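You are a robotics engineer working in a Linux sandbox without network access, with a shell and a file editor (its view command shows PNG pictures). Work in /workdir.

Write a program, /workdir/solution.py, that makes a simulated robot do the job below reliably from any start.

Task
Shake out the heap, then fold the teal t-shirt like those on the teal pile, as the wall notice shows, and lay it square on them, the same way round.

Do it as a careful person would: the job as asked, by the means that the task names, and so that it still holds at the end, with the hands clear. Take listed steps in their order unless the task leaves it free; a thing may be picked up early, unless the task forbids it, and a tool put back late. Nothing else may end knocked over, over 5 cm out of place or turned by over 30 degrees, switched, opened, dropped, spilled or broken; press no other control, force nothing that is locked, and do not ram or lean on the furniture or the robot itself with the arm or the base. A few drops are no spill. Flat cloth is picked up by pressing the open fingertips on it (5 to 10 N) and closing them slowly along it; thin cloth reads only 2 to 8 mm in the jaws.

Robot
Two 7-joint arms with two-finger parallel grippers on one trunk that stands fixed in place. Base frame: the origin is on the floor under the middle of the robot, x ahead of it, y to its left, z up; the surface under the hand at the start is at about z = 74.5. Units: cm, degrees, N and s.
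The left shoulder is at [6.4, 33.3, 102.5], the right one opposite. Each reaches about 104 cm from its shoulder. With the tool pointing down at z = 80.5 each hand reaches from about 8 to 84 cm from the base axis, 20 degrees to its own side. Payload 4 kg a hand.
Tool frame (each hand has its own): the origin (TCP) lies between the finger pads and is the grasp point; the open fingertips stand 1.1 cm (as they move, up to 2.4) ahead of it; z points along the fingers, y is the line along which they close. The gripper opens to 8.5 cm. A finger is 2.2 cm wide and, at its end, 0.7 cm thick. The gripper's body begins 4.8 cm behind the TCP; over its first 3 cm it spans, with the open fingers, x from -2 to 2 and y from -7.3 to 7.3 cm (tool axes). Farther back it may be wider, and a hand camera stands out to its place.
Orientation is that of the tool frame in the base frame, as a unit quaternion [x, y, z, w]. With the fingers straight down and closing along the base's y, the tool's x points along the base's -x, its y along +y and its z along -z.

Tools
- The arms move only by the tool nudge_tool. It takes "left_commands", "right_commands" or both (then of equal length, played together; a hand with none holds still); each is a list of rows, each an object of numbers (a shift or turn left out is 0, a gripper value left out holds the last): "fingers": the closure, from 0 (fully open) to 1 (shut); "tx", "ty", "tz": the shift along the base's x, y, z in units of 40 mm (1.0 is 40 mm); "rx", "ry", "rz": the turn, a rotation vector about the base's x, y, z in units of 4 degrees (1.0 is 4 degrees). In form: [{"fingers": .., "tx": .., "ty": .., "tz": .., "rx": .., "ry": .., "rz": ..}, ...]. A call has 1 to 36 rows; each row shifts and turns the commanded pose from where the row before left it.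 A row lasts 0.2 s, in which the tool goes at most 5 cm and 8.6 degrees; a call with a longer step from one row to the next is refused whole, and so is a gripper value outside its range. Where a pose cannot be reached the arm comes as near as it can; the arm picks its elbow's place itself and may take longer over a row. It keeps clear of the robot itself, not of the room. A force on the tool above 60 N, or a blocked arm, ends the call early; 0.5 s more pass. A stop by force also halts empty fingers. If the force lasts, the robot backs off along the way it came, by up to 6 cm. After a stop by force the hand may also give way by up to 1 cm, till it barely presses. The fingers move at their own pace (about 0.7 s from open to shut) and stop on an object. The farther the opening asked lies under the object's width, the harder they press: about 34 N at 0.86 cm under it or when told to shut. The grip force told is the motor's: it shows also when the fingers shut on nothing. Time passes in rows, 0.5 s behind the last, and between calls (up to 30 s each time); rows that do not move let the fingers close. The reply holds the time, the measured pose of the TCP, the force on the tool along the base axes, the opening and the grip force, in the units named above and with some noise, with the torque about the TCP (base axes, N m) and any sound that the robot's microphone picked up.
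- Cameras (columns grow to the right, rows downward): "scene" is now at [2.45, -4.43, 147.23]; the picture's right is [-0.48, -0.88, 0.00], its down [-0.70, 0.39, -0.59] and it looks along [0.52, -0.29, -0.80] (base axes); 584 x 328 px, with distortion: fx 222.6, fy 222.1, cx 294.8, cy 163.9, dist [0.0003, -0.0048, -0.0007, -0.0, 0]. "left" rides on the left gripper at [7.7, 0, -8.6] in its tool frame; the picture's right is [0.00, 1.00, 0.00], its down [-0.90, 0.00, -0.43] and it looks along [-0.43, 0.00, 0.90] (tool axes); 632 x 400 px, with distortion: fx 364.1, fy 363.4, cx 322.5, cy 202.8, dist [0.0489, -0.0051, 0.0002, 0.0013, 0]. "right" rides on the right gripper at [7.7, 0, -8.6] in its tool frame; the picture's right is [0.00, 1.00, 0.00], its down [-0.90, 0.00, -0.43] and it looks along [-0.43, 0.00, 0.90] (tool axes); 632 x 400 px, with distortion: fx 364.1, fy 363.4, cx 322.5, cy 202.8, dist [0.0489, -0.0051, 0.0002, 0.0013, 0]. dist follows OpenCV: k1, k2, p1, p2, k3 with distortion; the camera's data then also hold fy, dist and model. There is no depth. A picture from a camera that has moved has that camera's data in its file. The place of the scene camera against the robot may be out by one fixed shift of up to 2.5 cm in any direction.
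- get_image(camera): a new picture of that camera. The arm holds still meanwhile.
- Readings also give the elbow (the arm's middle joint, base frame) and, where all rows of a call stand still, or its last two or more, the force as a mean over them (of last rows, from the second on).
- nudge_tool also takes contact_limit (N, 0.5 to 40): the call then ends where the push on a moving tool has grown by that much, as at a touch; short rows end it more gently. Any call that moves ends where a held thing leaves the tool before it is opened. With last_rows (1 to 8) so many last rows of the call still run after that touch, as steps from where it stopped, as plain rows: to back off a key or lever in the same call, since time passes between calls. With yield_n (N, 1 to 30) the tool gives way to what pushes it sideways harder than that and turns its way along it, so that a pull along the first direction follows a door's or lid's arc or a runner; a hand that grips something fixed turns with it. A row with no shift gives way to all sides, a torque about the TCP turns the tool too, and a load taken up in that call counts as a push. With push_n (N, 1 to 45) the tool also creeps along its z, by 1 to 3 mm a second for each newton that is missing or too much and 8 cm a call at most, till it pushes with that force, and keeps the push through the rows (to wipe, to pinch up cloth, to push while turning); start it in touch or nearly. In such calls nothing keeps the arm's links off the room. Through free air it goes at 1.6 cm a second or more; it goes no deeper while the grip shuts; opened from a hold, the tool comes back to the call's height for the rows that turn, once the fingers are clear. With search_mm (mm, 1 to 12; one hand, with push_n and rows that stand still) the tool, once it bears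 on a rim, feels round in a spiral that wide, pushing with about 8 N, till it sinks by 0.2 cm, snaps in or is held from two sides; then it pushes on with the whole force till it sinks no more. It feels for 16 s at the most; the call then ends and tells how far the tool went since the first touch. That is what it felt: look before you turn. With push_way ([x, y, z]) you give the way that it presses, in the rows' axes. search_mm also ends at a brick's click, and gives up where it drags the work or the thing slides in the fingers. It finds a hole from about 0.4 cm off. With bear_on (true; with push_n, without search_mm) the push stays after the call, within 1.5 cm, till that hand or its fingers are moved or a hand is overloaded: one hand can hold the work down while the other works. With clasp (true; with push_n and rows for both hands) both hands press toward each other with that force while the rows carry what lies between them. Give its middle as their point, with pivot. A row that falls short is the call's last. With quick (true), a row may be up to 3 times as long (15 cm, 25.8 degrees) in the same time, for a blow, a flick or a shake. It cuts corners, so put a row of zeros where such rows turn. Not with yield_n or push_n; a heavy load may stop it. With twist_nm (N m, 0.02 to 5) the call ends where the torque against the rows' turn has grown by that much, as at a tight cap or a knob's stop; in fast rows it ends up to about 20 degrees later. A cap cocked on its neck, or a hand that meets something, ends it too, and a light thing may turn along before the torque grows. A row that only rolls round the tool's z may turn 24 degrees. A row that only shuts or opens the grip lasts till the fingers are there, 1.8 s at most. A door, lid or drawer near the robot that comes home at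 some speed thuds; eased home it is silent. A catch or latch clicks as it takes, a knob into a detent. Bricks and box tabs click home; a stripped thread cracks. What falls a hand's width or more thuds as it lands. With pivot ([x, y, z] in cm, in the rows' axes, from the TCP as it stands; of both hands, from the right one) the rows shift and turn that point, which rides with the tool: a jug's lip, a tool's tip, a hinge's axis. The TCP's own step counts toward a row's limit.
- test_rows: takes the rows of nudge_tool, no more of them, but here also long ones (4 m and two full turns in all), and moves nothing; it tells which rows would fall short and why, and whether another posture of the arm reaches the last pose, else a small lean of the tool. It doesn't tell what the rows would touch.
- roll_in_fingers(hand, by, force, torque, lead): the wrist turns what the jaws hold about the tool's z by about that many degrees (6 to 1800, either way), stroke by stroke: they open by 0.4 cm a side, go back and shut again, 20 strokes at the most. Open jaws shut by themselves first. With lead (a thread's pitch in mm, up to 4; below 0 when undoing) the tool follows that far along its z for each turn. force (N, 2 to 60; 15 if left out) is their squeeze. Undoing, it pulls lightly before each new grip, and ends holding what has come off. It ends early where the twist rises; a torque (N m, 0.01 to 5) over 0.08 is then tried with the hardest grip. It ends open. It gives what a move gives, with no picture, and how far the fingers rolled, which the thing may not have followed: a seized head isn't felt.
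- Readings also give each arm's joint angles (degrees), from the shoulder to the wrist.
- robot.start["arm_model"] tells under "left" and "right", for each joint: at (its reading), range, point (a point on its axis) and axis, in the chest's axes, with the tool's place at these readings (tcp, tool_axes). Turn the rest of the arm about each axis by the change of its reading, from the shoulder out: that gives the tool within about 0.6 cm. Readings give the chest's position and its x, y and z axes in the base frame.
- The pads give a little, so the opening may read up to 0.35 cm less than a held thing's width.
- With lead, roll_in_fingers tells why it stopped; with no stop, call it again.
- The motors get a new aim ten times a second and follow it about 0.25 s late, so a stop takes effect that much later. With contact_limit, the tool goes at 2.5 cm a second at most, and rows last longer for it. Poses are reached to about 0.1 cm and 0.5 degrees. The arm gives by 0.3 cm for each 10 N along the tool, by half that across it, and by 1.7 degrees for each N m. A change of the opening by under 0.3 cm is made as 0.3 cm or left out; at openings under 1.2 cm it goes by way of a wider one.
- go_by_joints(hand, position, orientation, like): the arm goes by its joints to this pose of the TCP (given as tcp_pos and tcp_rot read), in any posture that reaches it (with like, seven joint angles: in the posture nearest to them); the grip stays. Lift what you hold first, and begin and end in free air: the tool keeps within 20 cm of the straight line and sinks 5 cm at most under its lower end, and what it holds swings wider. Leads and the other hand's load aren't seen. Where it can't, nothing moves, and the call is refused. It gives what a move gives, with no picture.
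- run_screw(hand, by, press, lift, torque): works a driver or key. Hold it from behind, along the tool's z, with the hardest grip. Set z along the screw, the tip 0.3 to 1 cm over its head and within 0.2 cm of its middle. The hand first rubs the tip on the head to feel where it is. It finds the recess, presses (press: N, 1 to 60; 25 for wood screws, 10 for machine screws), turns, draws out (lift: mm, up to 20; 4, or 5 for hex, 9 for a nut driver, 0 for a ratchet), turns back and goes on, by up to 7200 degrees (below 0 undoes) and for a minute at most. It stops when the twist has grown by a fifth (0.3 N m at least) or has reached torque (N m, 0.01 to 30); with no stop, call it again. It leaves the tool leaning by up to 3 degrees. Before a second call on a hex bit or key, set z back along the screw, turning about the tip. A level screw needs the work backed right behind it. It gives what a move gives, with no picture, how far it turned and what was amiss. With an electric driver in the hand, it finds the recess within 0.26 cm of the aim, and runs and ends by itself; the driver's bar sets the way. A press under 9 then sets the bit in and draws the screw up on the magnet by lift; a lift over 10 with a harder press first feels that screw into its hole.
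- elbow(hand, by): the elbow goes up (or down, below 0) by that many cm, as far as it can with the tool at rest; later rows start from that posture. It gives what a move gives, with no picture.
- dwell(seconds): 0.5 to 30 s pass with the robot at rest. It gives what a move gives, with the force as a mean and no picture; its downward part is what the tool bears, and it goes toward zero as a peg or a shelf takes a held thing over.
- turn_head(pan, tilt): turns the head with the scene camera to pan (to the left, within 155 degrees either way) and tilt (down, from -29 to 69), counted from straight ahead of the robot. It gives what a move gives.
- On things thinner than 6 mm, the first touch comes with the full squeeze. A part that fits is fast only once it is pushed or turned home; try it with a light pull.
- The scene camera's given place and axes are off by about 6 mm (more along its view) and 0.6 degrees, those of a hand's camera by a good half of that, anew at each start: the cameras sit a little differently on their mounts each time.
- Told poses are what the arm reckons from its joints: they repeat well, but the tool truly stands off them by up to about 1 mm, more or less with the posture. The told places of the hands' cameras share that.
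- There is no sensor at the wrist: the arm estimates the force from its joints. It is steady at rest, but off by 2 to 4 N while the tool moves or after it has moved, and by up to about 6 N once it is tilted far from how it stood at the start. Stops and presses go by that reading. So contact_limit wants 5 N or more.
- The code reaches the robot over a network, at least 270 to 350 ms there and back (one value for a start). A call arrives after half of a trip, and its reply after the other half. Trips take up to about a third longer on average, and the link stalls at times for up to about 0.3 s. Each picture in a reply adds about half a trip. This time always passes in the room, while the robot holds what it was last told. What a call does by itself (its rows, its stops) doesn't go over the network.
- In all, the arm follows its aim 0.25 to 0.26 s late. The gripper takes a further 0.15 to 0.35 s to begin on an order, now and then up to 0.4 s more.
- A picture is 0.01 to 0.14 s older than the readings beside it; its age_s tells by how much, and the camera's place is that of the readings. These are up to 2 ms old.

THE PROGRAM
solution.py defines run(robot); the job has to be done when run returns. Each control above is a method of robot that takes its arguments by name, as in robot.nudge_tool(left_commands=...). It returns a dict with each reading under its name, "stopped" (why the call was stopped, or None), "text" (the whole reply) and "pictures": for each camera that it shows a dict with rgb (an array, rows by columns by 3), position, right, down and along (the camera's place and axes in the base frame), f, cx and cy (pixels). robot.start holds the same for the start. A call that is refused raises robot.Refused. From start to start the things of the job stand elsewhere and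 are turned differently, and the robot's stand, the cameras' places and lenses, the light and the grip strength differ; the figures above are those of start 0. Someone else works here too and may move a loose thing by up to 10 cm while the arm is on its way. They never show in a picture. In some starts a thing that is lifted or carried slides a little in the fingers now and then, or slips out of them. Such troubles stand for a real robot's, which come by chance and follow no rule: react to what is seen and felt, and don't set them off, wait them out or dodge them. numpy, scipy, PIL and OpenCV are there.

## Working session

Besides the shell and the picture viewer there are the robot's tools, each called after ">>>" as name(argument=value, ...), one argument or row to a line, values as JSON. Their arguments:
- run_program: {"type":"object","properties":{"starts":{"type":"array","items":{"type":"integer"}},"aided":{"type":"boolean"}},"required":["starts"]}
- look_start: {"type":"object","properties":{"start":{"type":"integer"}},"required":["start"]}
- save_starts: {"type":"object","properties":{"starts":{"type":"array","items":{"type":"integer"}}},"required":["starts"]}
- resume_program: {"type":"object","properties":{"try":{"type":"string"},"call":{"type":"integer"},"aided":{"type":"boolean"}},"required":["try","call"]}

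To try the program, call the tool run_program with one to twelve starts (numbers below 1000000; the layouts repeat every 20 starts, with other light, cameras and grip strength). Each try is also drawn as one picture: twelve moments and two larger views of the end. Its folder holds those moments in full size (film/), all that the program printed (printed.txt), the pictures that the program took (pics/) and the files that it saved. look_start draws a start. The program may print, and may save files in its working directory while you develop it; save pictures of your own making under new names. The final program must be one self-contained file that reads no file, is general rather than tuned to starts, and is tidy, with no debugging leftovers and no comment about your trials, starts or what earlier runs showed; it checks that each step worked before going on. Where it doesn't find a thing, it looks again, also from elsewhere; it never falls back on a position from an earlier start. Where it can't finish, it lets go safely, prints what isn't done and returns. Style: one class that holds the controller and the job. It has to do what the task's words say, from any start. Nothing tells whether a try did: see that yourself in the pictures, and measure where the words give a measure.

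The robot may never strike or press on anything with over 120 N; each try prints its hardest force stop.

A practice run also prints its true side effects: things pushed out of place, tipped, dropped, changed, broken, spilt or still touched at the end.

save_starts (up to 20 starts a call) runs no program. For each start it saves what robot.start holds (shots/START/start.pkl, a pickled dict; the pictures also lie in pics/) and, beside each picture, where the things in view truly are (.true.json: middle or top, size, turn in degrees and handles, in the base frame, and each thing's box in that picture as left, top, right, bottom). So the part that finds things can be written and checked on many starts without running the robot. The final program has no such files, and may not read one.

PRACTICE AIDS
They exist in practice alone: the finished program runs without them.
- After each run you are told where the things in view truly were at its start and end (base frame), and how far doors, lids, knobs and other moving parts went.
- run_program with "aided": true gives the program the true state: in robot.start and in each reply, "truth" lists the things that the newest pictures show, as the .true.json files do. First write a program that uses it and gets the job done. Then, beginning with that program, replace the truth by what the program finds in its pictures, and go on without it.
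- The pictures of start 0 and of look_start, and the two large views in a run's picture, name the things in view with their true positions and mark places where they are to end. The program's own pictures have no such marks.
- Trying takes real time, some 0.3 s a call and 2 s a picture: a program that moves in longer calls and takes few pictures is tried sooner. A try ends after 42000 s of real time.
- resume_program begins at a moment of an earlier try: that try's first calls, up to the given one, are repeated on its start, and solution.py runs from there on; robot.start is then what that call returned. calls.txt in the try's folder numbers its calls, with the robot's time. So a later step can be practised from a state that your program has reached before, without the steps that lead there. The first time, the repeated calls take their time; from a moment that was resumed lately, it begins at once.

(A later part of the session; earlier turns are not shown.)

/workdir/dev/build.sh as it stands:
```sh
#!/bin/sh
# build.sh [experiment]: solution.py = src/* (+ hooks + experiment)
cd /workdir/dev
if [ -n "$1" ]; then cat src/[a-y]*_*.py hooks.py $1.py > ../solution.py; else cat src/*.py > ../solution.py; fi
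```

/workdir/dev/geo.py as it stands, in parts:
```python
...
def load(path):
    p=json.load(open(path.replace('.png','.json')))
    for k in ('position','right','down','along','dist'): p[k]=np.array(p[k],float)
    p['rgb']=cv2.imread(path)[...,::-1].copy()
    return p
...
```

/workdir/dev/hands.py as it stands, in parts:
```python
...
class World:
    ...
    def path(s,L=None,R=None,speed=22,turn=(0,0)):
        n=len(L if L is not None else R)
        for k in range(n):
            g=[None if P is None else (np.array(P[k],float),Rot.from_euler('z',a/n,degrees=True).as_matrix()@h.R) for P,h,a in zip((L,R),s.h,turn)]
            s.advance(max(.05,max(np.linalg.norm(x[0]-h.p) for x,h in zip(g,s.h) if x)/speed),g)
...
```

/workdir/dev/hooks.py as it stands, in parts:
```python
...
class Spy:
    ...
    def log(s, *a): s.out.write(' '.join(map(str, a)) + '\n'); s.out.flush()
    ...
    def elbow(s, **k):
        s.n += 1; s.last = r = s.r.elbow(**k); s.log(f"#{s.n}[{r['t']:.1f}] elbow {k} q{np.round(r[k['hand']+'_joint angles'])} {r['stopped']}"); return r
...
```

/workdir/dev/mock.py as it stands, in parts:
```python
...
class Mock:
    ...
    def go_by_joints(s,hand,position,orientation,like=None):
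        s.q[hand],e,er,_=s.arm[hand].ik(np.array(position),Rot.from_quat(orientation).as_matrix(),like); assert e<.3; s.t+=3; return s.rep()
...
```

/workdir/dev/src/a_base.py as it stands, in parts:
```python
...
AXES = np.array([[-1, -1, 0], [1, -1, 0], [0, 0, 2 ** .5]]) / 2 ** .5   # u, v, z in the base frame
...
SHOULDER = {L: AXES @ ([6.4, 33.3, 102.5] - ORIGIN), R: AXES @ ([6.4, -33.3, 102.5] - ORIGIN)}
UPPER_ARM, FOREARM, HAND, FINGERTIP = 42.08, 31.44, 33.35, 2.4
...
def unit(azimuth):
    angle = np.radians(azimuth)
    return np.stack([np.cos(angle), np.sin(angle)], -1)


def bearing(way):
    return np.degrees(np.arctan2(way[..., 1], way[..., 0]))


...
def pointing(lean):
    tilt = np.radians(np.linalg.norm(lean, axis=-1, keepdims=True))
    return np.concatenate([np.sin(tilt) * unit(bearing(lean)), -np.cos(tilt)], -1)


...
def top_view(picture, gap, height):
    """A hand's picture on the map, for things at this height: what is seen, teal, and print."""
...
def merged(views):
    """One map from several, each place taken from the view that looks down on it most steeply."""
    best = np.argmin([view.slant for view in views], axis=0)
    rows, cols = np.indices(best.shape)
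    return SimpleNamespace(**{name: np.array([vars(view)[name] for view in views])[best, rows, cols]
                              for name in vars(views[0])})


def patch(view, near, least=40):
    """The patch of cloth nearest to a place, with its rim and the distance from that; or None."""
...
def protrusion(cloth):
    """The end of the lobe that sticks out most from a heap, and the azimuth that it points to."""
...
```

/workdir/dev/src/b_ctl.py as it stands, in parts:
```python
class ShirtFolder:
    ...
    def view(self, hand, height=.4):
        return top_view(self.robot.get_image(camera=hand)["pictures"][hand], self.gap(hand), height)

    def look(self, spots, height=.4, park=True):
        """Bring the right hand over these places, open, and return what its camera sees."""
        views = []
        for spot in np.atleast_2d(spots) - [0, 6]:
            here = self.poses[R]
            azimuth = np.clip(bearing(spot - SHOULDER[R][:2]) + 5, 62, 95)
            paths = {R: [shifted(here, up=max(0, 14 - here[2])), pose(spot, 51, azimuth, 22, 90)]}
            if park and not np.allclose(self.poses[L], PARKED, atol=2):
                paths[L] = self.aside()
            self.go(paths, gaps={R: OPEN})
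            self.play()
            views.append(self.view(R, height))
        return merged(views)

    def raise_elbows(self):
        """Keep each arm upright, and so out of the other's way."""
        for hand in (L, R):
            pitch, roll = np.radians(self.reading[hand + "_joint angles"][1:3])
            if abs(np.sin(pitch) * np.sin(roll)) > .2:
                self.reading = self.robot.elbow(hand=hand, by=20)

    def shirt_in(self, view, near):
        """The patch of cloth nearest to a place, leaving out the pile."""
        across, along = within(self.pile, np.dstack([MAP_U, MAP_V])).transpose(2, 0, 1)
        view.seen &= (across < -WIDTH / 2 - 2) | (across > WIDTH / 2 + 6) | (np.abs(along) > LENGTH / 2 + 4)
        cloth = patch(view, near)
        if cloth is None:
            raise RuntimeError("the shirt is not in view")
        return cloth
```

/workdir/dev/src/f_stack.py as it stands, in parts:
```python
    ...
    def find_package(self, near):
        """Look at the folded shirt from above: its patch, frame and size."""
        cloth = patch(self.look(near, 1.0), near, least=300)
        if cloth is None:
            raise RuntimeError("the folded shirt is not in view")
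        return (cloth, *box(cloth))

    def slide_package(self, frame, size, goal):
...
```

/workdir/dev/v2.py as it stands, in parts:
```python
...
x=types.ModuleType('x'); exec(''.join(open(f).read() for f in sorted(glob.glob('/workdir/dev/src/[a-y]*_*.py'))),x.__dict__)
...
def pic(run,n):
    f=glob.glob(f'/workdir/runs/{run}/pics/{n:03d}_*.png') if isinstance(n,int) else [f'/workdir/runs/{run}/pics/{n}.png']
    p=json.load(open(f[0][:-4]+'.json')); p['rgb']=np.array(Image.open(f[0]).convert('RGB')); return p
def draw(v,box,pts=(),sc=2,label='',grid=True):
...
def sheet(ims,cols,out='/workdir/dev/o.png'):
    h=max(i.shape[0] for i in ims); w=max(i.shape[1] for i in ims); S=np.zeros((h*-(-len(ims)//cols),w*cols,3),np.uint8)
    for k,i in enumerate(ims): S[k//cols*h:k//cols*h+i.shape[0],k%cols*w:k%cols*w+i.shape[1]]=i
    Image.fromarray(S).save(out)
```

```bash
cd /workdir/dev; python3 - <<'E'
s=open('src/f_stack.py').read()
s=s.replace('''        cloth = patch(self.look(near, 1.0), near, least=300)
        if cloth is None:
            raise RuntimeError("the folded shirt is not in view")
''','''        cloth = patch(self.look(near, 1.0), near, least=300)
        self.raise_elbows()
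        if cloth is None:
            raise RuntimeError("the folded shirt is not in view")
''')
open('src/f_stack.py','w').write(s)
s=open('v2.py').read()
open('v2.py','w').write(s)
E
./build.sh x25; for s in 1 3 2; do python3 dry2.py $s 2>&1 | grep -E -B1 "^   !|ERROR|Trace|Error" | cut -c1-220; echo; done
python3 - <<'E'
from v2 import *
ims=[]
for s in (0,1,2,3,4,7):
    fs=sorted(glob.glob(f'/workdir/runs/023_start{s}/pics/*right.png'))
    p=pic(f'023_start{s}',os.path.basename(fs[1])[:-4]); v=x.top_view(p,8.5,1.0); c=x.patch(v,(-11,73)); t,a=x.protrusion(c)
    at=t-2.8*x.unit(a)
    ims.append(draw(v,(-38,16,48,100),[c.rim,t,[at+3*x.unit(a+90),at-3*x.unit(a+90)]],sc=2.5,label=f'{s} {t} {a:.0f}'))
sheet(ims,3)
E
```

```text
#13[30.9|1] hang_and_shake(12) R[-36.   68.   80.1] F[0 0 0] g0.40 q30,13,23,45,10,44,-14
   ! clear (41.0, 1.9, 2.4, 0) j6 [29. 44.] dq 26
#14[36.8|2] hang_and_shake(25) L[-31.  52.  30.] F[0 0 0] g8.50 q45,34,7,64,-8,53,8 R[31. 64. 11.] F[0 0 0] g0.40 q79,-30,132,114,30,49,-19
   ! clear (41.8, 1.9, 2.8, 4) j6 [45. 61.] dq 28
--
#25[70.0|3] look<find_side(31) L[ 4.7 49.2 12.2] F[0 0 0] g0.40 q77,48,8,72,-3,30,-7 R[19.4 96.3 13.4] F[0 0 0] g0.40 q-14,52,61,84,-66,50,41
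   ! clear (13.0, 2.2, 0.4, 30) j6 [28. 66.] dq 11
#26[76.9|3] look<find_side(30) L[-34.  38.  16.] F[0 0 0] g4.50 q39,31,4,89,-8,45,19 R[-15.  54.  51.] F[0 0 0] g8.50 q70,32,111,59,-30,106,-23
   ! clear (7.7, 2.2, 0.2, 8) j6 [ 28. 106.] dq 10
--
#33[93.5|4] lay_face_down(20) L[16.6 54.4 57.4] F[0 0 0] g0.40 q83,40,11,29,3,48,-10 R[ 30.1 103.4  64.3] F[0 0 0] g0.40 q-50,23,11,48,-17,43,13
   ! clear (9.1, 2.8, 0.8, 19) j6 [38. 62.] dq 10
#34[98.2|4] lay_face_down(19) L[-33.5  54.    3.5] F[0 0 0] g0.40 q41,57,4,65,-9,39,11 R[-38.  105.4   5.5] F[0 0 0] g0.40 q0,81,22,25,1,28,-29
   ! clear (6.9, 2.7, 0.7, 3) j6 [27. 63.] dq 9
--
#40[115.1|5] pinch<fold_right_side(14) L[ 8.4 54.7 -0.2] F[0 0 8] g4.50 q79,75,16,30,-4,56,-30 R[20.6 99.9 -0.4] F[0 0 8] g4.50 q-43,65,8,50,-9,55,6
   ! clear (11.1, 1.9, 0.3, 10) j6 [43. 82.] dq 12
#41[117.2|5] pinch<fold_right_side(6) L[ 8.5 54.9  1.8] F[0 0 0] g0.40 q79,74,16,30,-4,57,-30 R[ 20.7 100.1   1.5] F[0 0 0] g0.40 q-44,64,8,49,-9,57,6
   ! clear (11.2, 1.9, 0.3, 5) j6 [55. 57.] dq 2
--
#42[124.3|6] look<fold_hem(31) L[-34.  38.  16.] F[0 0 0] g3.50 q38,31,2,89,-6,45,18 R[-13.   93.5  51. ] F[0 0 0] g8.50 q-7,37,19,27,2,79,-27
   ! clear (11.5, 1.9, 0.3, 0) j6 [38. 81.] dq 7
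--
#69[201.7|9] look<find_package(22) L[20.2 51.5  6.6] F[0 0 0] g1.80 q82,64,7,47,-7,36,-31 R[21.2 75.6  6.6] F[0 0 0] g1.80 q-59,48,17,90,-46,71,53
   ! clear (10.4, 2.1, 0.2, 21) j6 [35. 71.] dq 15
#70[206.8|10] look<find_package(21) L[-34.  38.  16.] F[0 0 0] g1.80 q37,31,1,89,-5,45,17 R[ 7.4 60.6 51. ] F[0 0 0] g8.50 q-21,-8,-2,75,7,92,-25
   ! clear (6.2, 2.2, 0.2, 4) j6 [38. 92.] dq 13

#12[28.7|1] hang_and_shake(12) R[-36.  68.  80.] F[0 0 0] g0.40 q27,13,17,44,13,44,-15
   ! clear (41.0, 1.9, 2.4, 0) j6 [29. 45.] dq 26
#13[34.6|1] hang_and_shake(25) L[-31.  52.  30.] F[0 0 0] g8.50 q53,34,23,64,-21,54,16 R[31. 64. 11.] F[0 0 0] g0.40 q-20,34,64,114,-37,55,47
   ! clear (41.8, 1.9, 2.8, 4) j6 [46. 60.] dq 28
--
#24[67.8|3] look<find_side(31) L[ 4.7 49.2 12.2] F[0 0 0] g0.40 q82,48,19,72,-17,31,3 R[19.4 96.3 13.4] F[0 0 0] g0.40 q-10,57,71,84,-74,57,44
   ! clear (11.7, 2.2, 0.4, 30) j6 [30. 71.] dq 11
#25[74.7|3] look<find_side(30) L[-34.  38.  16.] F[0 0 0] g4.50 q48,32,18,89,-18,47,27 R[-15.  54.  51.] F[0 0 0] g8.50 q66,37,120,59,-39,111,-17
   ! clear (7.1, 2.3, 0.2, 8) j6 [ 29. 111.] dq 9
--
#32[91.3|4] lay_face_down(20) L[16.6 54.4 57.4] F[0 0 0] g0.40 q86,40,23,29,-10,48,-6 R[ 30.1 103.4  64.3] F[0 0 0] g0.40 q-49,23,13,48,-19,43,14
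   ! clear (8.8, 2.8, 0.8, 19) j6 [38. 63.] dq 10
#33[96.0|4] lay_face_down(19) L[-33.5  54.    3.5] F[0 0 0] g0.40 q46,57,14,65,-21,40,19 R[-38.  105.4   5.5] F[0 0 0] g0.40 q1,81,23,25,-2,28,-29
   ! clear (6.6, 2.7, 0.8, 2) j6 [27. 63.] dq 9
--
#39[112.9|5] pinch<fold_right_side(14) L[ 8.4 54.7 -0.2] F[0 0 8] g4.50 q81,76,25,31,-15,57,-27 R[20.6 99.9 -0.4] F[0 0 8] g4.50 q-43,65,8,50,-10,55,6
   ! clear (11.1, 1.9, 0.3, 10) j6 [44. 82.] dq 12
#40[115.0|5] pinch<fold_right_side(6) L[ 8.5 54.9  1.8] F[0 0 0] g0.40 q81,74,25,30,-15,58,-27 R[ 20.7 100.1   1.5] F[0 0 0] g0.40 q-43,64,8,49,-9,58,6
   ! clear (11.1, 1.9, 0.3, 5) j6 [55. 58.] dq 2
--
#41[122.1|5] look<fold_hem(31) L[-34.  38.  16.] F[0 0 0] g3.50 q45,31,13,89,-15,46,24 R[-13.   93.5  51. ] F[0 0 0] g8.50 q-7,37,19,26,1,79,-27
   ! clear (11.5, 1.9, 0.3, 0) j6 [39. 81.] dq 7
--
#68[197.3|8] look<find_package(22) L[19.2 51.6  8.1] F[0 0 0] g1.80 q85,63,18,49,-22,38,-22 R[20.2 75.7  8.1] F[0 0 0] g1.80 q-57,46,18,90,-47,72,52
   ! clear (11.2, 2.2, 0.2, 21) j6 [37. 72.] dq 14
#69[202.4|9] look<find_package(21) L[-34.  38.  16.] F[0 0 0] g1.80 q46,31,15,89,-16,46,25 R[ 7.4 60.6 51. ] F[0 0 0] g8.50 q-20,-8,-1,75,8,92,-25
   ! clear (6.6, 2.2, 0.2, 3) j6 [40. 92.] dq 13

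#12[28.5|1] hang_and_shake(12) R[-36.   68.   80.1] F[0 0 0] g0.40 q-5,17,-39,43,47,50,-29
   ! clear (41.0, 1.9, 2.4, 0) j6 [31. 50.] dq 26
--
#25[74.5|3] look<find_side(30) L[-34.  38.  16.] F[0 0 0] g4.50 q48,32,18,89,-18,47,27 R[-15.  54.  51.] F[0 0 0] g8.50 q-8,13,-44,56,32,106,-69
   ! clear (12.9, 2.2, 0.2, 8) j6 [ 29. 106.] dq 9
--
#32[91.1|4] lay_face_down(20) L[16.6 54.4 57.4] F[0 0 0] g0.40 q86,40,23,29,-10,49,-6 R[ 30.1 103.4  64.3] F[0 0 0] g0.40 q-63,24,-15,47,3,42,3
   ! clear (12.2, 2.8, 0.8, 19) j6 [40. 63.] dq 10
#33[95.8|4] lay_face_down(19) L[-33.5  54.    3.5] F[0 0 0] g0.40 q46,57,14,65,-21,40,19 R[-38.  105.4   5.5] F[0 0 0] g0.40 q-3,80,2,25,28,29,-39
   ! clear (9.7, 2.7, 0.7, 3) j6 [29. 63.] dq 9
--
#38[110.3|4] pinch<fold_right_side(14) L[ 8.4 54.7 -0.2] F[0 0 8] g4.50 q81,76,25,31,-15,57,-27 R[20.6 99.9 -0.4] F[0 0 8] g4.50 q-46,65,1,50,-1,55,2
   ! clear (11.7, 1.9, 0.3, 10) j6 [44. 82.] dq 12
#39[112.4|4] pinch<fold_right_side(6) L[ 8.5 54.9  1.8] F[0 0 0] g0.40 q81,74,25,30,-15,58,-27 R[ 20.7 100.1   1.5] F[0 0 0] g0.40 q-46,64,1,49,-1,57,2
   ! clear (11.8, 1.9, 0.3, 5) j6 [55. 58.] dq 2
--
#40[119.5|5] look<fold_hem(31) L[-34.  38.  16.] F[0 0 0] g3.50 q45,31,13,89,-15,46,24 R[-13.   93.5  51. ] F[0 0 0] g8.50 q-9,37,11,26,8,79,-28
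   ! clear (12.1, 1.9, 0.3, 0) j6 [39. 81.] dq 7
--
#60[178.2|6] push_pile<move_pile(24) R[26.2 64.8 -0.8] F[0 0 0] g8.50 q-22,46,50,121,-57,41,-26
   ! clear (38.4, 1.2, 0.9, 0) j6 [41. 95.] dq 22
--
#65[189.1|7] pinch<turn_over(15) L[-39.9  55.7   0.1] F[ 0  0 12] g5.00 q29,62,0,62,-25,37,34 R[-38.9  79.8   0.2] F[ 0  0 13] g5.00 q24,81,46,27,-14,69,-60
   ! clear (13.8, 2.3, 1.7, 10) j6 [37. 97.] dq 8
--
#67[196.3|7] look<find_package(21) L[19.5 51.6  9.1] F[0 0 0] g2.50 q85,62,16,48,-18,39,-25 R[20.6 75.6  9.1] F[0 0 0] g2.50 q-58,45,17,90,-45,73,51
   ! clear (10.8, 2.2, 0.2, 20) j6 [38. 73.] dq 15
#68[201.2|7] look<find_package(20) L[-34.  38.  16.] F[0 0 0] g2.50 q44,31,12,89,-13,46,23 R[ 7.4 60.6 51. ] F[0 0 0] g8.50 q-21,-8,-2,75,8,92,-25
   ! clear (7.7, 2.2, 0.3, 4) j6 [39. 92.] dq 12
```

View /workdir/dev/o.png

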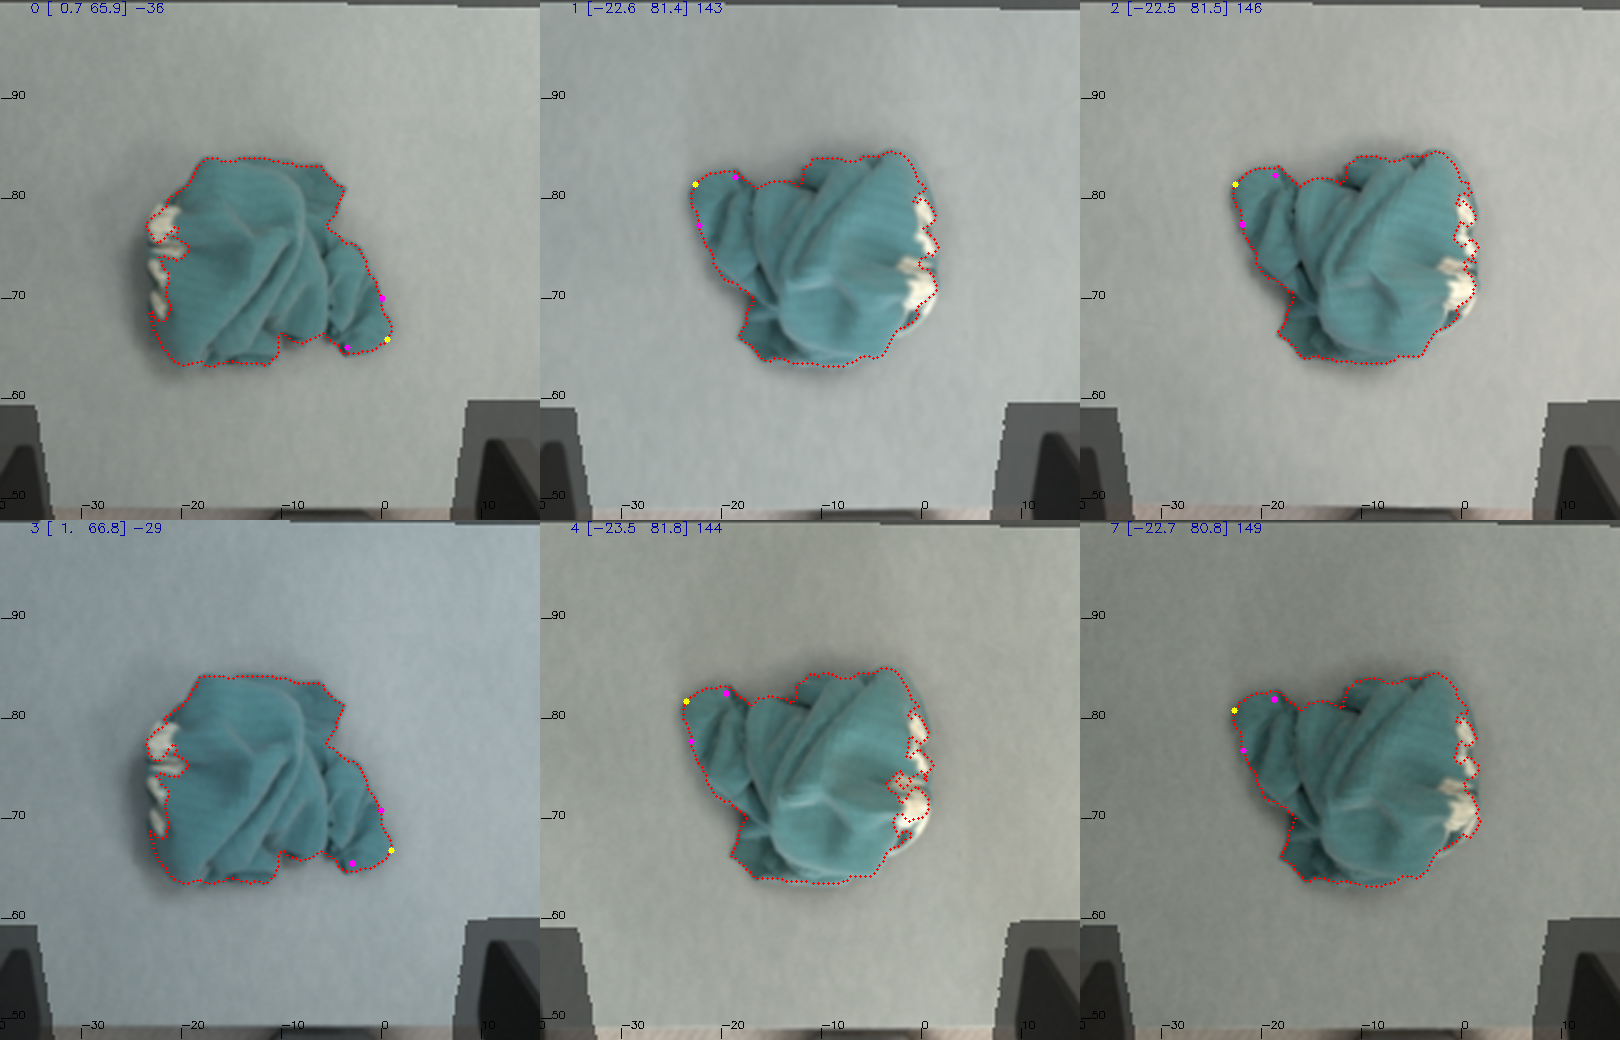

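```bash
cd /workdir/dev; cat kin.py mock.py; python3 - <<'E'
import pickle,glob
s=pickle.load(open(sorted(glob.glob('/workdir/shots/0/start.pkl'))[0],'rb'))
import pprint; pprint.pprint(s['arm_model'],width=200)
E
grep -h "elbow" ../runs/023*/log.txt ../runs/024*/log.txt
```

```text
import numpy as np, pickle
from scipy.spatial.transform import Rotation as Rot
V=np.array([.70711,-.70711,0]);U=np.array([-.70711,-.70711,0]);Z=np.array([0,0,1.])
def T(u,v,z): return U*u+V*v+Z*z
def toT(p): p=np.asarray(p,float); return np.stack([p@U,p@V,p[...,2]],-1)
def frame(z,x):
    z=np.array(z,float); z/=np.linalg.norm(z); x=np.array(x,float); x=x-z*(x@z); x/=np.linalg.norm(x)
    return np.array([x,np.cross(z,x),z]).T
def tool(az,tilt,roll=0):
    """fingers lean by tilt toward table azimuth az (0 = +u, 90 = +v); camera on top"""
    a,t=np.radians([az,tilt]); h=U*np.cos(a)+V*np.sin(a)
    R=frame(h*np.sin(t)-Z*np.cos(t),h*np.cos(t)+Z*np.sin(t))
    return R@Rot.from_rotvec([0,0,np.radians(roll)]).as_matrix()
def rod(a,t):
    K=np.array([[0,-a[2],a[1]],[a[2],0,-a[0]],[-a[1],a[0],0]]); return np.eye(3)+np.sin(t)*K+(1-np.cos(t))*K@K
class Arm:
    def __init__(s,start,h):
        m=start['arm_model'][h]; c=np.array(start['chest position'])
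        s.q0=np.array(m['at']); s.lim=np.array(m['range']); s.P=np.array(m['point'])+c; s.A=np.array(m['axis']); s.A/=np.linalg.norm(s.A,axis=1)[:,None]
        s.tcp=np.array(m['tcp'])+c; s.R=np.array(m['tool_axes']).T; s.sh=s.P[1]
    def fk(s,q):
        R=np.eye(3); t=np.zeros(3); P=[];A=[]
        for p,a,d in zip(s.P,s.A,np.radians(q-s.q0)):
            P.append(R@p+t); A.append(R@a); r=rod(a,d); t=t+R@(p-r@p); R=R@r
        return R@s.tcp+t,R@s.R,np.array(P),np.array(A)
    def ik(s,p,R,q,n=60,up=0.5):
        q=np.array(q,float)
        for i in range(n):
            p1,R1,P,A=s.fk(q)
            e=np.r_[p-p1,30*Rot.from_matrix(R@R1.T).as_rotvec()]
            J=np.r_[np.cross(A,p1-P).T,30*A.T]
            Ji=J.T@np.linalg.inv(J@J.T+4*np.eye(6))
            g=np.zeros(7); g[:3]=np.cross(A[:3],P[3]-P[:3])[:,2]*0.01*up*(i<n-10)
            d=Ji@e+g-Ji@(J@g); d*=min(1,.3/np.abs(d).max())
            q=np.clip(q+np.degrees(d),s.lim[:,0],s.lim[:,1])
        p1,R1,P,A=s.fk(q)
        return q,np.linalg.norm(p-p1),np.degrees(np.linalg.norm(Rot.from_matrix(R@R1.T).as_rotvec())),P
def links(arm,q):
    p,R,P,_=arm.fk(q); s=np.linspace(0,1,12)[:,None]
    return np.vstack([P[1]+(P[3]-P[1])*s,P[3]+(P[5]-P[3])*s,P[5]+(p-R[:,2]*5-P[5])*s])
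def clearance(arms,ql,qr):
    a,b=links(arms['left'],ql),links(arms['right'],qr); d=np.linalg.norm(a[:,None]-b,axis=2); i,j=np.unravel_index(d.argmin(),d.shape)
    return round(float(d.min()),1),round(i/12,1),round(j/12,1)
import sys,os,importlib.util,pickle
sys.path.insert(0,'/workdir/dev')
from kin import *
class Mock:
    class Refused(Exception): pass
    def __init__(s,n):
        s.start=pickle.load(open(f'/workdir/shots/{n%20}/start.pkl','rb')); s.arm={h:Arm(s.start,h) for h in('left','right')}
        s.q={h:s.arm[h].q0.copy() for h in s.arm}; s.t=0; s.gap={h:8.5 for h in s.arm}; s.note=''
    def rep(s):
        r={'t':s.t,'stopped':None,'text':s.note,'pictures':{}}; s.note=''; s.t+=.4
        for h,a in s.arm.items():
            p,R,P,_=a.fk(s.q[h]); r.update({h+'_tcp_pos':p,h+'_tcp_rot':Rot.from_matrix(R).as_quat(),h+'_ft_force':np.zeros(3),h+'_finger_gap':s.gap[h],h+'_joint angles':s.q[h],h+'_elbow':P[3]})
        return r
    def nudge_tool(s,left_commands=None,right_commands=None,quick=False,**kw):
        C={h:r for h,r in (('left',left_commands),('right',right_commands)) if r}; n=len(next(iter(C.values()))); assert n<=36; cur={h:s.arm[h].fk(s.q[h])[:2] for h in C}; s.clear=(99,); s.j6=[999,-999]; s.dq=0
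        for i in range(n):
            for h in C:
                r=C[h][i]; p,R=cur[h]
                d=4*np.array([r.get(k,0) for k in('tx','ty','tz')]); w=4*np.array([r.get(k,0) for k in('rx','ry','rz')]); k=3 if quick else 1
                if np.linalg.norm(d)>5*k or np.linalg.norm(w)>8.6*k: raise s.Refused(f'long row {h} {i} {d} {w}')
                p=p+d; R=Rot.from_rotvec(np.radians(w)).as_matrix()@R; cur[h]=p,R; q0=s.q[h]
                s.q[h],e,er,_=s.arm[h].ik(p,R,s.q[h],n=12,up=.02); s.dq=max(s.dq,np.abs(s.q[h]-q0).max()); s.j6=[min(s.j6[0],s.q[h][5]),max(s.j6[1],s.q[h][5])]
                if e>.5 or er>2: s.note+=f'{h} out of reach row {i} {e:.1f} {er:.1f}\n'
                if 'fingers' in r: s.gap[h]=max(.4,8.5*(1-r['fingers']))
            s.clear=min(s.clear,(*map(float,clearance(s.arm,s.q['left'],s.q['right'])),i))
            if s.note: break
        s.t+=.2*n+.5; return s.rep()
    def go_by_joints(s,hand,position,orientation,like=None):
        s.q[hand],e,er,_=s.arm[hand].ik(np.array(position),Rot.from_quat(orientation).as_matrix(),like); assert e<.3; s.t+=3; return s.rep()
    def turn_head(s,pan,tilt): s.t+=1.5; return s.rep()
    def dwell(s,seconds): s.t+=seconds; return s.rep()
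    def get_image(s,camera): s.t+=.5; return {'pictures':{camera:s.start['pictures']['scene']}}
if __name__=='__main__':
    os.environ['START']=sys.argv[1]
    sp=importlib.util.spec_from_file_location('sol','/workdir/solution.py'); m=importlib.util.module_from_spec(sp); sp.loader.exec_module(m); m.run(Mock(int(sys.argv[1])))
    if os.path.exists('/workdir/dev/batch.t0'): os.remove('/workdir/dev/batch.t0')
{'left': {'at': [52.91, 20.48, 10.08, 79.74, -3.55, 80.1, 137.17],
          'axis': [[0.0, 0.0, -1.0], [0.7977, 0.6031, 0.0], [0.211, -0.2791, 0.9368], [0.6865, 0.7246, 0.0612], [0.7223, -0.6698, -0.1721], [0.68, 0.7332, 0.0003], [0.0, 0.0004, -1.0]],
          'point': [[6.0, 33.0, -12.84], [6.43, 33.32, 0.0], [11.38, 27.84, 19.71], [15.38, 21.5, 39.38], [30.0, 7.08, 35.75], [37.64, -0.03, 33.93], [37.62, -0.03, 17.18]],
          'range': [[-175.0, 175.0], [-126.0, 126.0], [-175.0, 175.0], [2.0, 145.0], [-175.0, 175.0], [-117.0, 117.0], [-175.0, 175.0]],
          'slides': [False, False, False, False, False, False, False],
          'tcp': [37.63, -0.03, 2.98],
          'tool_axes': [[-1.0, 0.0001, 0.0], [0.0001, 1.0, 0.0004], [0.0, 0.0004, -1.0]]},
 'right': {'at': [-23.17, 20.39, 23.94, 76.75, -8.11, 84.55, -133.51],
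           'axis': [[0.0, 0.0, 1.0], [0.3934, 0.9194, 0.0], [-0.3203, 0.1371, -0.9373], [0.7092, 0.6907, -0.1414], [-0.6847, 0.7226, 0.0951], [0.7258, 0.6879, -0.001], [0.0009, 0.0005, 1.0]],
           'point': [[6.0, -33.0, -12.84], [5.79, -33.49, 0.0], [12.28, -36.96, 19.72], [19.47, -39.41, 39.35], [34.19, -54.03, 37.28], [41.46, -61.67, 36.27], [41.45, -61.67, 19.52]],
           'range': [[-175.0, 175.0], [-126.0, 126.0], [-175.0, 175.0], [2.0, 145.0], [-175.0, 175.0], [-117.0, 117.0], [-175.0, 175.0]],
           'slides': [False, False, False, False, False, False, False],
           'tcp': [41.44, -61.68, 5.32],
           'tool_axes': [[-1.0, 0.0009, 0.0009], [0.0009, 1.0, -0.0005], [-0.0009, -0.0005, -1.0]]}}
#5[186.5] elbow {'hand': 'left', 'by': 20} q[ 45.  32.  17.  89. -19.  48.  30.] None
#8[193.6] elbow {'hand': 'right', 'by': 20} q[-85.  30.  31.  29. -30. 100.  53.] None
#28[243.1] elbow {'hand': 'left', 'by': 20} q[ 85.  59.  18.  47. -20.  43. -20.] None
```

```bash
cd /workdir/dev; python3 - <<'E'
s=open('src/b_ctl.py').read()
i=s.index('    def raise_elbows'); j=s.index('    def shirt_in')
s=s[:i]+'''    def straighten(self, hand):
        """Bring the elbow back over the line from shoulder to wrist, out of the other arm's way."""
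        like = np.array(self.reading[hand + "_joint angles"], float)
        if abs(like[2]) < 15:
            return
        tips, bend = self.poses[hand], np.radians(like[3])
        wrist = (tips[:3] - HAND * pointing(tips[3:5]) - SHOULDER[hand]) @ AXES
        pitch = np.arctan2(np.hypot(*wrist[:2]), wrist[2]) - np.arctan2(np.sin(bend), UPPER_ARM / FOREARM + np.cos(bend))
        like[[0, 1, 2, 4]] = bearing(wrist) * (1 if hand == R else -1), np.degrees(pitch), 0, 0
        try:
            self.reading = self.robot.go_by_joints(hand=hand, position=list(self.reading[hand + "_tcp_pos"]),
                                                   orientation=list(self.reading[hand + "_tcp_rot"]), like=like.tolist())
        except self.robot.Refused:
            self.reading = self.robot.elbow(hand=hand, by=20)

'''+s[j:]
s=s.replace('''            views.append(self.view(R, height))
        return merged(views)''','''            views.append(self.view(R, height))
        for hand in (L, R) if park else (R,):
            self.straighten(hand)
        return merged(views)''')
open('src/b_ctl.py','w').write(s)
import re
for f in ('d1_open','d2_fold','f_stack'):
    s=open(f'src/{f}.py').read(); s=re.sub(r' *self.raise_elbows\(\)\n','',s); open(f'src/{f}.py','w').write(s)
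s=open('hooks.py').read()
s=s.replace('''    def dwell(s''','''    def go_by_joints(s, **k):
        s.n += 1; s.last = r = s.r.go_by_joints(**k); s.log(f"#{s.n}[{r['t']:.1f}] joints {k['hand']} like{np.round(k['like'])} q{np.round(r[k['hand']+'_joint angles'])} {r['stopped']}"); return r
    def dwell(s''')
open('hooks.py','w').write(s)
E
sed -i 's/Rot.from_quat(orientation).as_matrix(),like)/Rot.from_quat(orientation).as_matrix(),like,up=0)/' mock.py
./build.sh x25; for s in 0 1 3 2; do python3 dry2.py $s 2>&1 | grep -E "^   !|ERROR|Trace|Error|joints" | cut -c1-220; echo; done; ls ../runs/01[2379]*/pics | tr '\n' ' ' | sed 's/[0-9_a-z]*.json//g'
```

```text
#4[11.4] joints left like[37. 31.  0. 90.  0. 50. 36.] q[39. 31.  4. 89. -7. 45. 19.] None
#7[19.1] joints right like[ -1.  16.   0.  47.   0.  99. -44.] q[  1.  16.   3.  48.  13.  98. -39.] None
   ! clear (41.0, 1.9, 2.4, 0) j6 [30. 47.] dq 26
   ! clear (12.1, 2.2, 0.2, 8) j6 [ 28. 103.] dq 8
   ! clear (13.5, 2.8, 0.8, 19) j6 [41. 62.] dq 10
   ! clear (10.6, 2.8, 0.7, 3) j6 [30. 63.] dq 9
   ! clear (12.5, 1.9, 0.3, 10) j6 [43. 83.] dq 12
   ! clear (12.5, 1.9, 0.3, 5) j6 [55. 57.] dq 2
   ! clear (12.9, 1.9, 0.3, 0) j6 [38. 81.] dq 7
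#50[148.4] joints right like[ 14.  20.   0.  43.   0. 102. -46.] q[ 16.  20.   6.  43.  15. 103. -50.] None
#57[167.4] joints right like[-99.  30.   0.  29.   0. 103.  61.] q[-100.   31.   -3.   27.   -9.   96.   50.] None
#67[197.6] joints right like[ 19.  28.   0.  32.   0. 107. -59.] q[ 21.  27.   8.  32.  17. 104. -53.] None
   ! clear (12.0, 2.2, 0.2, 2) j6 [39. 92.] dq 11
#73[217.2] joints right like[-17.  -8.   0.  74.   0.  92. -14.] q[-20.  -8.  -1.  75.   8.  92. -25.] None

#4[11.4] joints left like[37. 31.  0. 90.  0. 48. 30.] q[38. 31.  2. 89. -6. 45. 18.] None
#5[14.8] joints right like[-93.  29.   0.  29.   0. 105.  54.] q[-93.  30.  -2.  27.  -6. 101.  44.] None
#8[22.5] joints right like[ -1.  17.   0.  47.   0. 101. -47.] q[  0.  16.   2.  48.  13.  98. -39.] None
   ! clear (41.0, 1.9, 2.4, 0) j6 [29. 46.] dq 26
#25[68.3] joints right like[-13.  12.   0.  55.   0.  94. -22.] q[-11.  12.   3.  54.   9.  94. -29.] None
   ! clear (12.4, 2.2, 0.2, 8) j6 [ 28. 104.] dq 8
#33[95.0] joints right like[-16.  36.   0.  24.   0.  86. -30.] q[-15.  36.   6.  25.   9.  84. -25.] None
   ! clear (11.0, 2.8, 0.8, 19) j6 [39. 62.] dq 10
   ! clear (8.6, 2.7, 0.7, 3) j6 [28. 63.] dq 9
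   ! clear (10.9, 1.9, 0.3, 10) j6 [43. 82.] dq 12
   ! clear (11.0, 1.9, 0.3, 5) j6 [55. 58.] dq 2
   ! clear (11.3, 1.9, 0.3, 0) j6 [38. 81.] dq 7
#48[140.8] joints right like[ 19.   7.   0.  60.   0. 100. -55.] q[ 20.   8.   3.  59.  18. 100. -57.] None
#54[162.2] joints right like[ 14.  20.   0.  43.   0. 102. -43.] q[ 16.  20.   7.  43.  15. 103. -50.] None
#61[181.2] joints right like[-99.  30.   0.  29.   0. 103.  61.] q[-100.   31.   -3.   27.   -9.   96.   50.] None
#71[211.4] joints right like[ 19.  28.   0.  32.   0. 107. -59.] q[ 21.  27.   8.  32.  17. 104. -53.] None
   ! clear (12.6, 2.1, 0.1, 21) j6 [35. 64.] dq 15
   ! clear (9.1, 2.1, 0.2, 2) j6 [38. 92.] dq 13
#77[231.6] joints right like[-17.  -8.   0.  74.   0.  92. -14.] q[-20.  -8.  -1.  75.   8.  92. -25.] None

#4[11.4] joints left like[37. 31.  0. 90.  0. 47. 29.] q[38. 31.  2. 89. -6. 45. 17.] None
#5[14.8] joints right like[-93.  29.   0.  28.   0. 106.  55.] q[-93.  30.  -2.  27.  -7. 101.  44.] None
#8[22.5] joints right like[ -1.  17.   0.  47.   0. 101. -47.] q[  0.  16.   2.  48.  13.  98. -39.] None
   ! clear (41.0, 1.9, 2.4, 0) j6 [30. 47.] dq 26
   ! clear (12.1, 2.2, 0.2, 8) j6 [ 28. 103.] dq 8
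#32[91.8] joints right like[-16.  36.   0.  24.   0.  85. -29.] q[-15.  36.   6.  25.   9.  84. -25.] None
   ! clear (11.0, 2.8, 0.8, 19) j6 [39. 62.] dq 10
   ! clear (8.6, 2.7, 0.7, 3) j6 [28. 63.] dq 9
#41[121.4] joints right like[-28.  33.   0.  26.   0.  89. -12.] q[-28.  33.   3.  26.   3.  89. -14.] None
   ! clear (11.7, 1.9, 0.3, 10) j6 [43. 82.] dq 12
   ! clear (11.8, 1.9, 0.3, 5) j6 [55. 57.] dq 2
   ! clear (12.1, 1.9, 0.3, 0) j6 [38. 81.] dq 7
#53[157.0] joints right like[ 14.  20.   0.  44.   0. 102. -40.] q[ 16.  20.   7.  43.  15. 103. -50.] None
#60[176.0] joints right like[-99.  30.   0.  29.   0. 103.  61.] q[-100.   31.   -3.   27.   -9.   96.   50.] None
#70[206.2] joints right like[ 19.  28.   0.  31.   0. 107. -59.] q[ 21.  27.   8.  32.  17. 105. -53.] None
   ! clear (13.4, 2.2, 0.2, 21) j6 [36. 65.] dq 14
   ! clear (9.5, 2.1, 0.2, 2) j6 [39. 92.] dq 13
#76[226.2] joints right like[-17.  -8.   0.  74.   0.  92. -14.] q[-20.  -8.  -1.  75.   8.  92. -25.] None

#4[11.4] joints left like[37. 31.  0. 90.  0. 47. 29.] q[38. 31.  2. 89. -6. 45. 17.] None
#7[19.1] joints right like[ -1.  17.   0.  47.   0. 100. -46.] q[  0.  16.   3.  48.  13.  98. -39.] None
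   ! clear (41.0, 1.9, 2.4, 0) j6 [29. 46.] dq 26
#24[64.9] joints right like[-13.  12.   0.  54.   0.  94. -21.] q[-11.  12.   3.  54.   9.  94. -29.] None
   ! clear (12.4, 2.2, 0.2, 8) j6 [ 28. 104.] dq 8
#32[91.6] joints right like[-16.  36.   0.  24.   0.  86. -30.] q[-15.  36.   6.  25.   9.  84. -25.] None
   ! clear (11.0, 2.8, 0.8, 19) j6 [39. 62.] dq 10
   ! clear (8.6, 2.7, 0.7, 3) j6 [28. 63.] dq 9
   ! clear (10.9, 1.9, 0.3, 10) j6 [43. 82.] dq 12
   ! clear (10.9, 1.9, 0.3, 5) j6 [55. 58.] dq 2
   ! clear (11.3, 1.9, 0.3, 0) j6 [38. 81.] dq 7
#47[137.4] joints right like[ 19.   7.   0.  60.   0. 100. -55.] q[ 20.   8.   3.  59.  18. 100. -57.] None
#53[158.4] joints right like[ 14.  20.   0.  43.   0. 102. -43.] q[ 16.  20.   7.  43.  15. 103. -50.] None
#60[177.4] joints right like[-99.  30.   0.  29.   0. 103.  61.] q[-100.   31.   -3.   27.   -9.   96.   50.] None
#70[207.6] joints right like[ 19.  28.   0.  31.   0. 107. -59.] q[ 21.  27.   8.  32.  17. 105. -53.] None
   ! clear (13.2, 2.2, 0.2, 20) j6 [37. 63.] dq 15
   ! clear (10.7, 2.2, 0.2, 2) j6 [38. 92.] dq 12
#76[227.4] joints right like[-17.  -8.   0.  74.   0.  92. -14.] q[-20.  -8.  -1.  75.   8.  92. -25.] None

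../runs/012_start0/pics:  038_right.png  041_scene.png  045_right.png  ../runs/013_start0/pics:  049_right.png  052_scene.png  056_right.png  057_scene.png  ../runs/017_start0/pics:  033_right.png  036_right.png  039_scene.png  042_scene.png  043_left.png  044_right.png  047_right.png  048_scene.png  ../runs/019_start0/pics:  054_right.png  057_scene.png  059_scene.png  060_left.png  063_right.png  069_right.png  070_scene.png 
```

```bash
cd /workdir/dev; cut -c1-200 ../runs/019*/log.txt; sed -n 1,60p exp019.py | cut -c1-260
```

```text
[101.2|0] start 13:35:04 L[-28.1  42.   20.2] F[ 1  0 -1] g3.52 q64,36,37,78,-30,60,32 R[-8.1 79.9 55. ] F[-2  1  2] g8.47 q-16,29,-26,26,36,103,-34
{'left': array([-15.8,  52. ,   0.4,  90.1,  20. ,   0. ]), 'right': array([-21.4, 104. ,   0.7, 100.4,  40. ,   0. ])} 51.78895121832784
[105.2|34] down(15) L[-15.7  52.1   0.3] F[0 1 8] g4.56 q71,61,33,70,-40,39,14 R[-21.4 104.1   0.8] F[-3  0  6] g4.49 q-15,70,-9,51,50,28,-58
[107.8|111] pinch(6) L[-15.9  51.8   2.9] F[0 0 1] g0.29 q72,59,35,69,-38,43,13 R[-21.5 103.9   3.2] F[-2  1  0] g0.00 q-16,68,-12,51,50,32,-56
[109.9|164] down(6) L[-15.9  51.8   2.9] F[0 0 1] g0.29 q72,59,35,69,-38,43,13 R[-21.4 104.2   0.5] F[-1  0  7] g6.04 q-15,71,-10,51,51,28,-59
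[112.9|224] pinch(6) L[-15.9  51.8   2.9] F[0 0 1] g0.29 q72,59,35,69,-38,43,13 R[-21.2 103.8   3.1] F[-3  1  1] g0.43 q-16,68,-11,52,49,30,-56
   truth [[4.8, 52.8, 3.1], [-16.0, 50.1, 2.6], [-21.6, 101.5, 1.7], [16.0, 103.4, 1.1]] neck [  3.  112.1   0.2] open 0.68 top 5.4
[119.2|333] lift(20) L[16.9 54.1 58.8] F[-1  3  2] g0.29 q92,40,42,32,-28,47,0 R[ 35.7 101.7  66. ] F[-5  1  0] g0.43 q-83,26,-41,48,16,41,1
   truth [[15.3, 53.4, 13.1], [16.5, 53.2, 57.4], [34.9, 100.8, 63.7], [32.9, 103.0, 3.8]] neck [ 41.7 106.3  38.7] open 0.11 top 68.7
[125.9|458] lay(20) L[-30.9  52.2   3.7] F[0 1 1] g0.29 q57,56,31,71,-41,42,30 R[-34.9 103.8   4.6] F[-5  1  0] g0.43 q-7,74,-6,42,52,22,-57
   truth [[10.5, 47.7, -0.1], [-31.0, 50.5, 3.3], [-34.9, 101.9, 2.6], [25.7, 99.8, 1.3]] neck [ -8.6 113.1   0.2] open 0.9 top 7.0
   truth [[10.5, 47.7, -0.1], [-31.0, 50.5, 3.3], [-34.9, 101.9, 2.6], [25.7, 99.8, 1.3]] neck [ -8.6 113.1   0.2] open 0.9 top 7.0
[133.7|568] fold(24) L[-33.9  38.   16. ] F[0 2 0] g3.55 q59,34,36,90,-32,51,38 R[-3.8 77.6 52.8] F[-3  0  1] g8.52 q-23,24,-25,37,27,101,-33
   truth [[10.5, 47.7, -0.1], [-20.0, 50.3, 1.7], [-16.6, 101.6, 1.5], [25.7, 99.8, 1.3]] neck [ -8.1 113.3   0.2] open 0.78 top 3.6
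fit [-9.6 49.  -2.7] 0.7508545267359368
[ 9.3 49.6] [23.5 97.8]
{'left': array([ 9.4, 50.5,  0.3, 87.4, 14. ,  0. ]), 'right': array([23.5, 98.5,  0.4, 86.8, 20. ,  0. ])}
[138.6|589] down(16) L[ 9.4 50.6  0.2] F[0 0 5] g4.49 q84,76,38,30,-32,65,-20 R[23.6 98.7  0.4] F[-1 -1  7] g4.56 q-57,58,-18,72,28,33,-19
[141.5|647] pinch(6) L[ 9.3 50.4  1.3] F[0 0 0] g0.36 q85,75,40,31,-34,66,-18 R[23.5 98.3  1.5] F[-2  1  0] g0.29 q-58,57,-19,71,26,36,-17
[ 1.4 50.6  2.2 86.9  8.   0. ] [ -8.2 100.    2.8  87.3  20.    0. ]
[149.2|757] fold(29) L[-33.9  38.   16. ] F[-1  0  0] g3.48 q60,34,37,90,-32,51,38 R[-11.   77.6  52.9] F[-2  1  2] g8.52 q-9,28,-14,28,27,102,-36
   truth [[2.6, 48.2, 1.2], [-18.0, 50.2, 1.7], [-16.5, 101.5, 1.5], [-8.1, 101.0, 2.8]] neck [ -7.6 113.3   0.2] open 0.57 top 4.1
   truth [[2.6, 48.2, 1.2], [-18.0, 50.2, 1.7], [-16.5, 101.5, 1.5], [-8.1, 101.0, 2.8]] neck [ -7.6 113.3   0.2] open 0.57 top 4.1
import sys; sys.path.insert(0,'/workdir/dev')
from bot import *
def look(c,u,via=[]): return via+[[u,77.5,53,90,25,0]]
def job(c):
    a,b=np.array([-15.8,51.2]),np.array([-21.3,103.4]); D=np.linalg.norm(a-b)-.7
    S={L:stance(L,a,0,tilt=20),R:stance(R,b,10,tilt=40)}; c.log(S,D)
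    c.grab(S,4.5,via={R:[[-16,92,28,100,35,0]]},rise=3); c.pic(R)
    def pair(l,ru,rz,az,tilt): return [ru,l[1]+np.sqrt(D*D-(ru-l[0])**2-(rz-l[2])**2),rz,az,tilt,0]
    Ls=[[-8,53,25,80,30,0],[5,54,52,72,50,0],[17,54,59,66,55,0]]; Rs=[pair(l,*x) for l,x in zip(Ls,((-12,30,100,45),(8,60,92,65),(36,66,85,70)))]
    c.go(left=Ls,right=Rs).play('lift'); c.pic('scene')
    F=np.array([-11,50.3,0]); xl,xr=20.5,25.
    Ls=[[17,52.5,43,68,45,0],[-17,52.3,9,85,20,0],[-11-xl+.5,52.3,3.5,90,20,0]]; Rs=[pair(l,*x) for l,x in zip(Ls,((20,49,88,55),(-19,12,100,45),(-11-xr+1,4.5,112,50)))]
    c.go(left=Ls,right=Rs).play('lay'); c.pic('scene'); c.pic(L)
    EL=np.r_[-11-(29.8-xl),52.3,2.2,90,20,0]; ER=np.r_[-11-(29.8-xr),Rs[-1][1]-.3,2.2,98,42,0]
    c.go(left=arc(c.P[L],EL,2.5),right=arc(c.P[R],ER,5.5),step=3.5).creep({L:3.5,R:3.5},4,(.15,0,.1)).go(left=up(c.P[L],7),right=up(c.P[R],7))
    c.go(left=[[-28,45,14,85,20],[-34,38,16,85,15]],right=look(c,-4,[[-10,92,28,95,32]]),gap={R:8.5}).play('fold'); p=c.pic(R)
    if not DRY:
        v=View(p).pick((-10,80)); T0=along([(12,0),HEM,PIT,CUFF,TIP,MID,SHO,NECK]); F,sc=v.fit(T0,[F+[du,0,da] for du in(-3,0,3) for da in(-4,0,4)]); c.log('fit',F,sc)
        cv2.imwrite('fit.png',v.draw(place(F,T0),sc=2))
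        def corner(q,d):
            q=place(F,np.array(q)); d=place([0,0,F[2]],np.array(d)/np.hypot(*d)); r=v.rim[np.linalg.norm(v.rim-q,axis=1)<6]; return r[np.argmax(r@d)],d
        e,d=corner(HEM,(1,-1)); a=e-2.5*d; e,d=corner(TIP,(1,0)); b=e-3*d; c.log(a,b)
    else: a,b=place(F,np.array([[20.6,1.9],[32.6,48.3]]))
    a[1]=max(a[1],49.8); ex=place([0,0,F[2]],np.array([1.,0])); m=lambda q:q-ex*2*((q-F[:2])@ex-14.9)
    S={L:stance(L,a,F[2]),R:stance(R,b,F[2],tilt=20)}; c.log(S)
    c.grab(S,4.5,via={L:[[-10,48,14,80,15,0]],R:[[10,88,28,88,25,0]]},rise=1.5)
    EL=stance(L,m(a),F[2],z=2,near=S[L]); ER=stance(R,m(b),F[2],z=2.4,tilt=20); c.log(EL,ER)
    c.go(left=arc(c.P[L],EL,3),right=arc(c.P[R],ER,9.5),step=3.5).creep({L:3.5,R:3.5},4,(-.15,0,.1)).go(left=up(c.P[L],7),right=up(c.P[R],7))
    c.go(left=[[-18,45,14,80,20,0],[-34,38,16,85,15,0]],right=look(c,-11,[[-11,90,28,95,30,0]]),gap={R:8.5}).play('fold'); c.pic(R); c.pic('scene')
def run(robot): main(robot,job)
```

```bash
cd /workdir/dev; python3 - <<'E'
from v2 import *
ims=[]
for r,n,near in (('012_start0',38,(0,70)),('012_start0',45,(0,80)),('017_start0',36,(0,70)),('017_start0',47,(0,80)),('019_start0',63,(-10,80)),('019_start0',69,(-10,80))):
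    p=pic(r,n); v=x.top_view(p,8.5,.4); c=x.patch(v,near)
    pts=[c.rim,c.print_points[::5] if len(c.print_points) else np.zeros((1,2))]
    ims.append(draw(v,(-55,45,38,120),pts,sc=1.5,label=f'{r} {n} print {len(c.print_points)/16:.0f} area {c.area:.0f}'))
sheet(ims,3)
E
```

```text
(no output)
```

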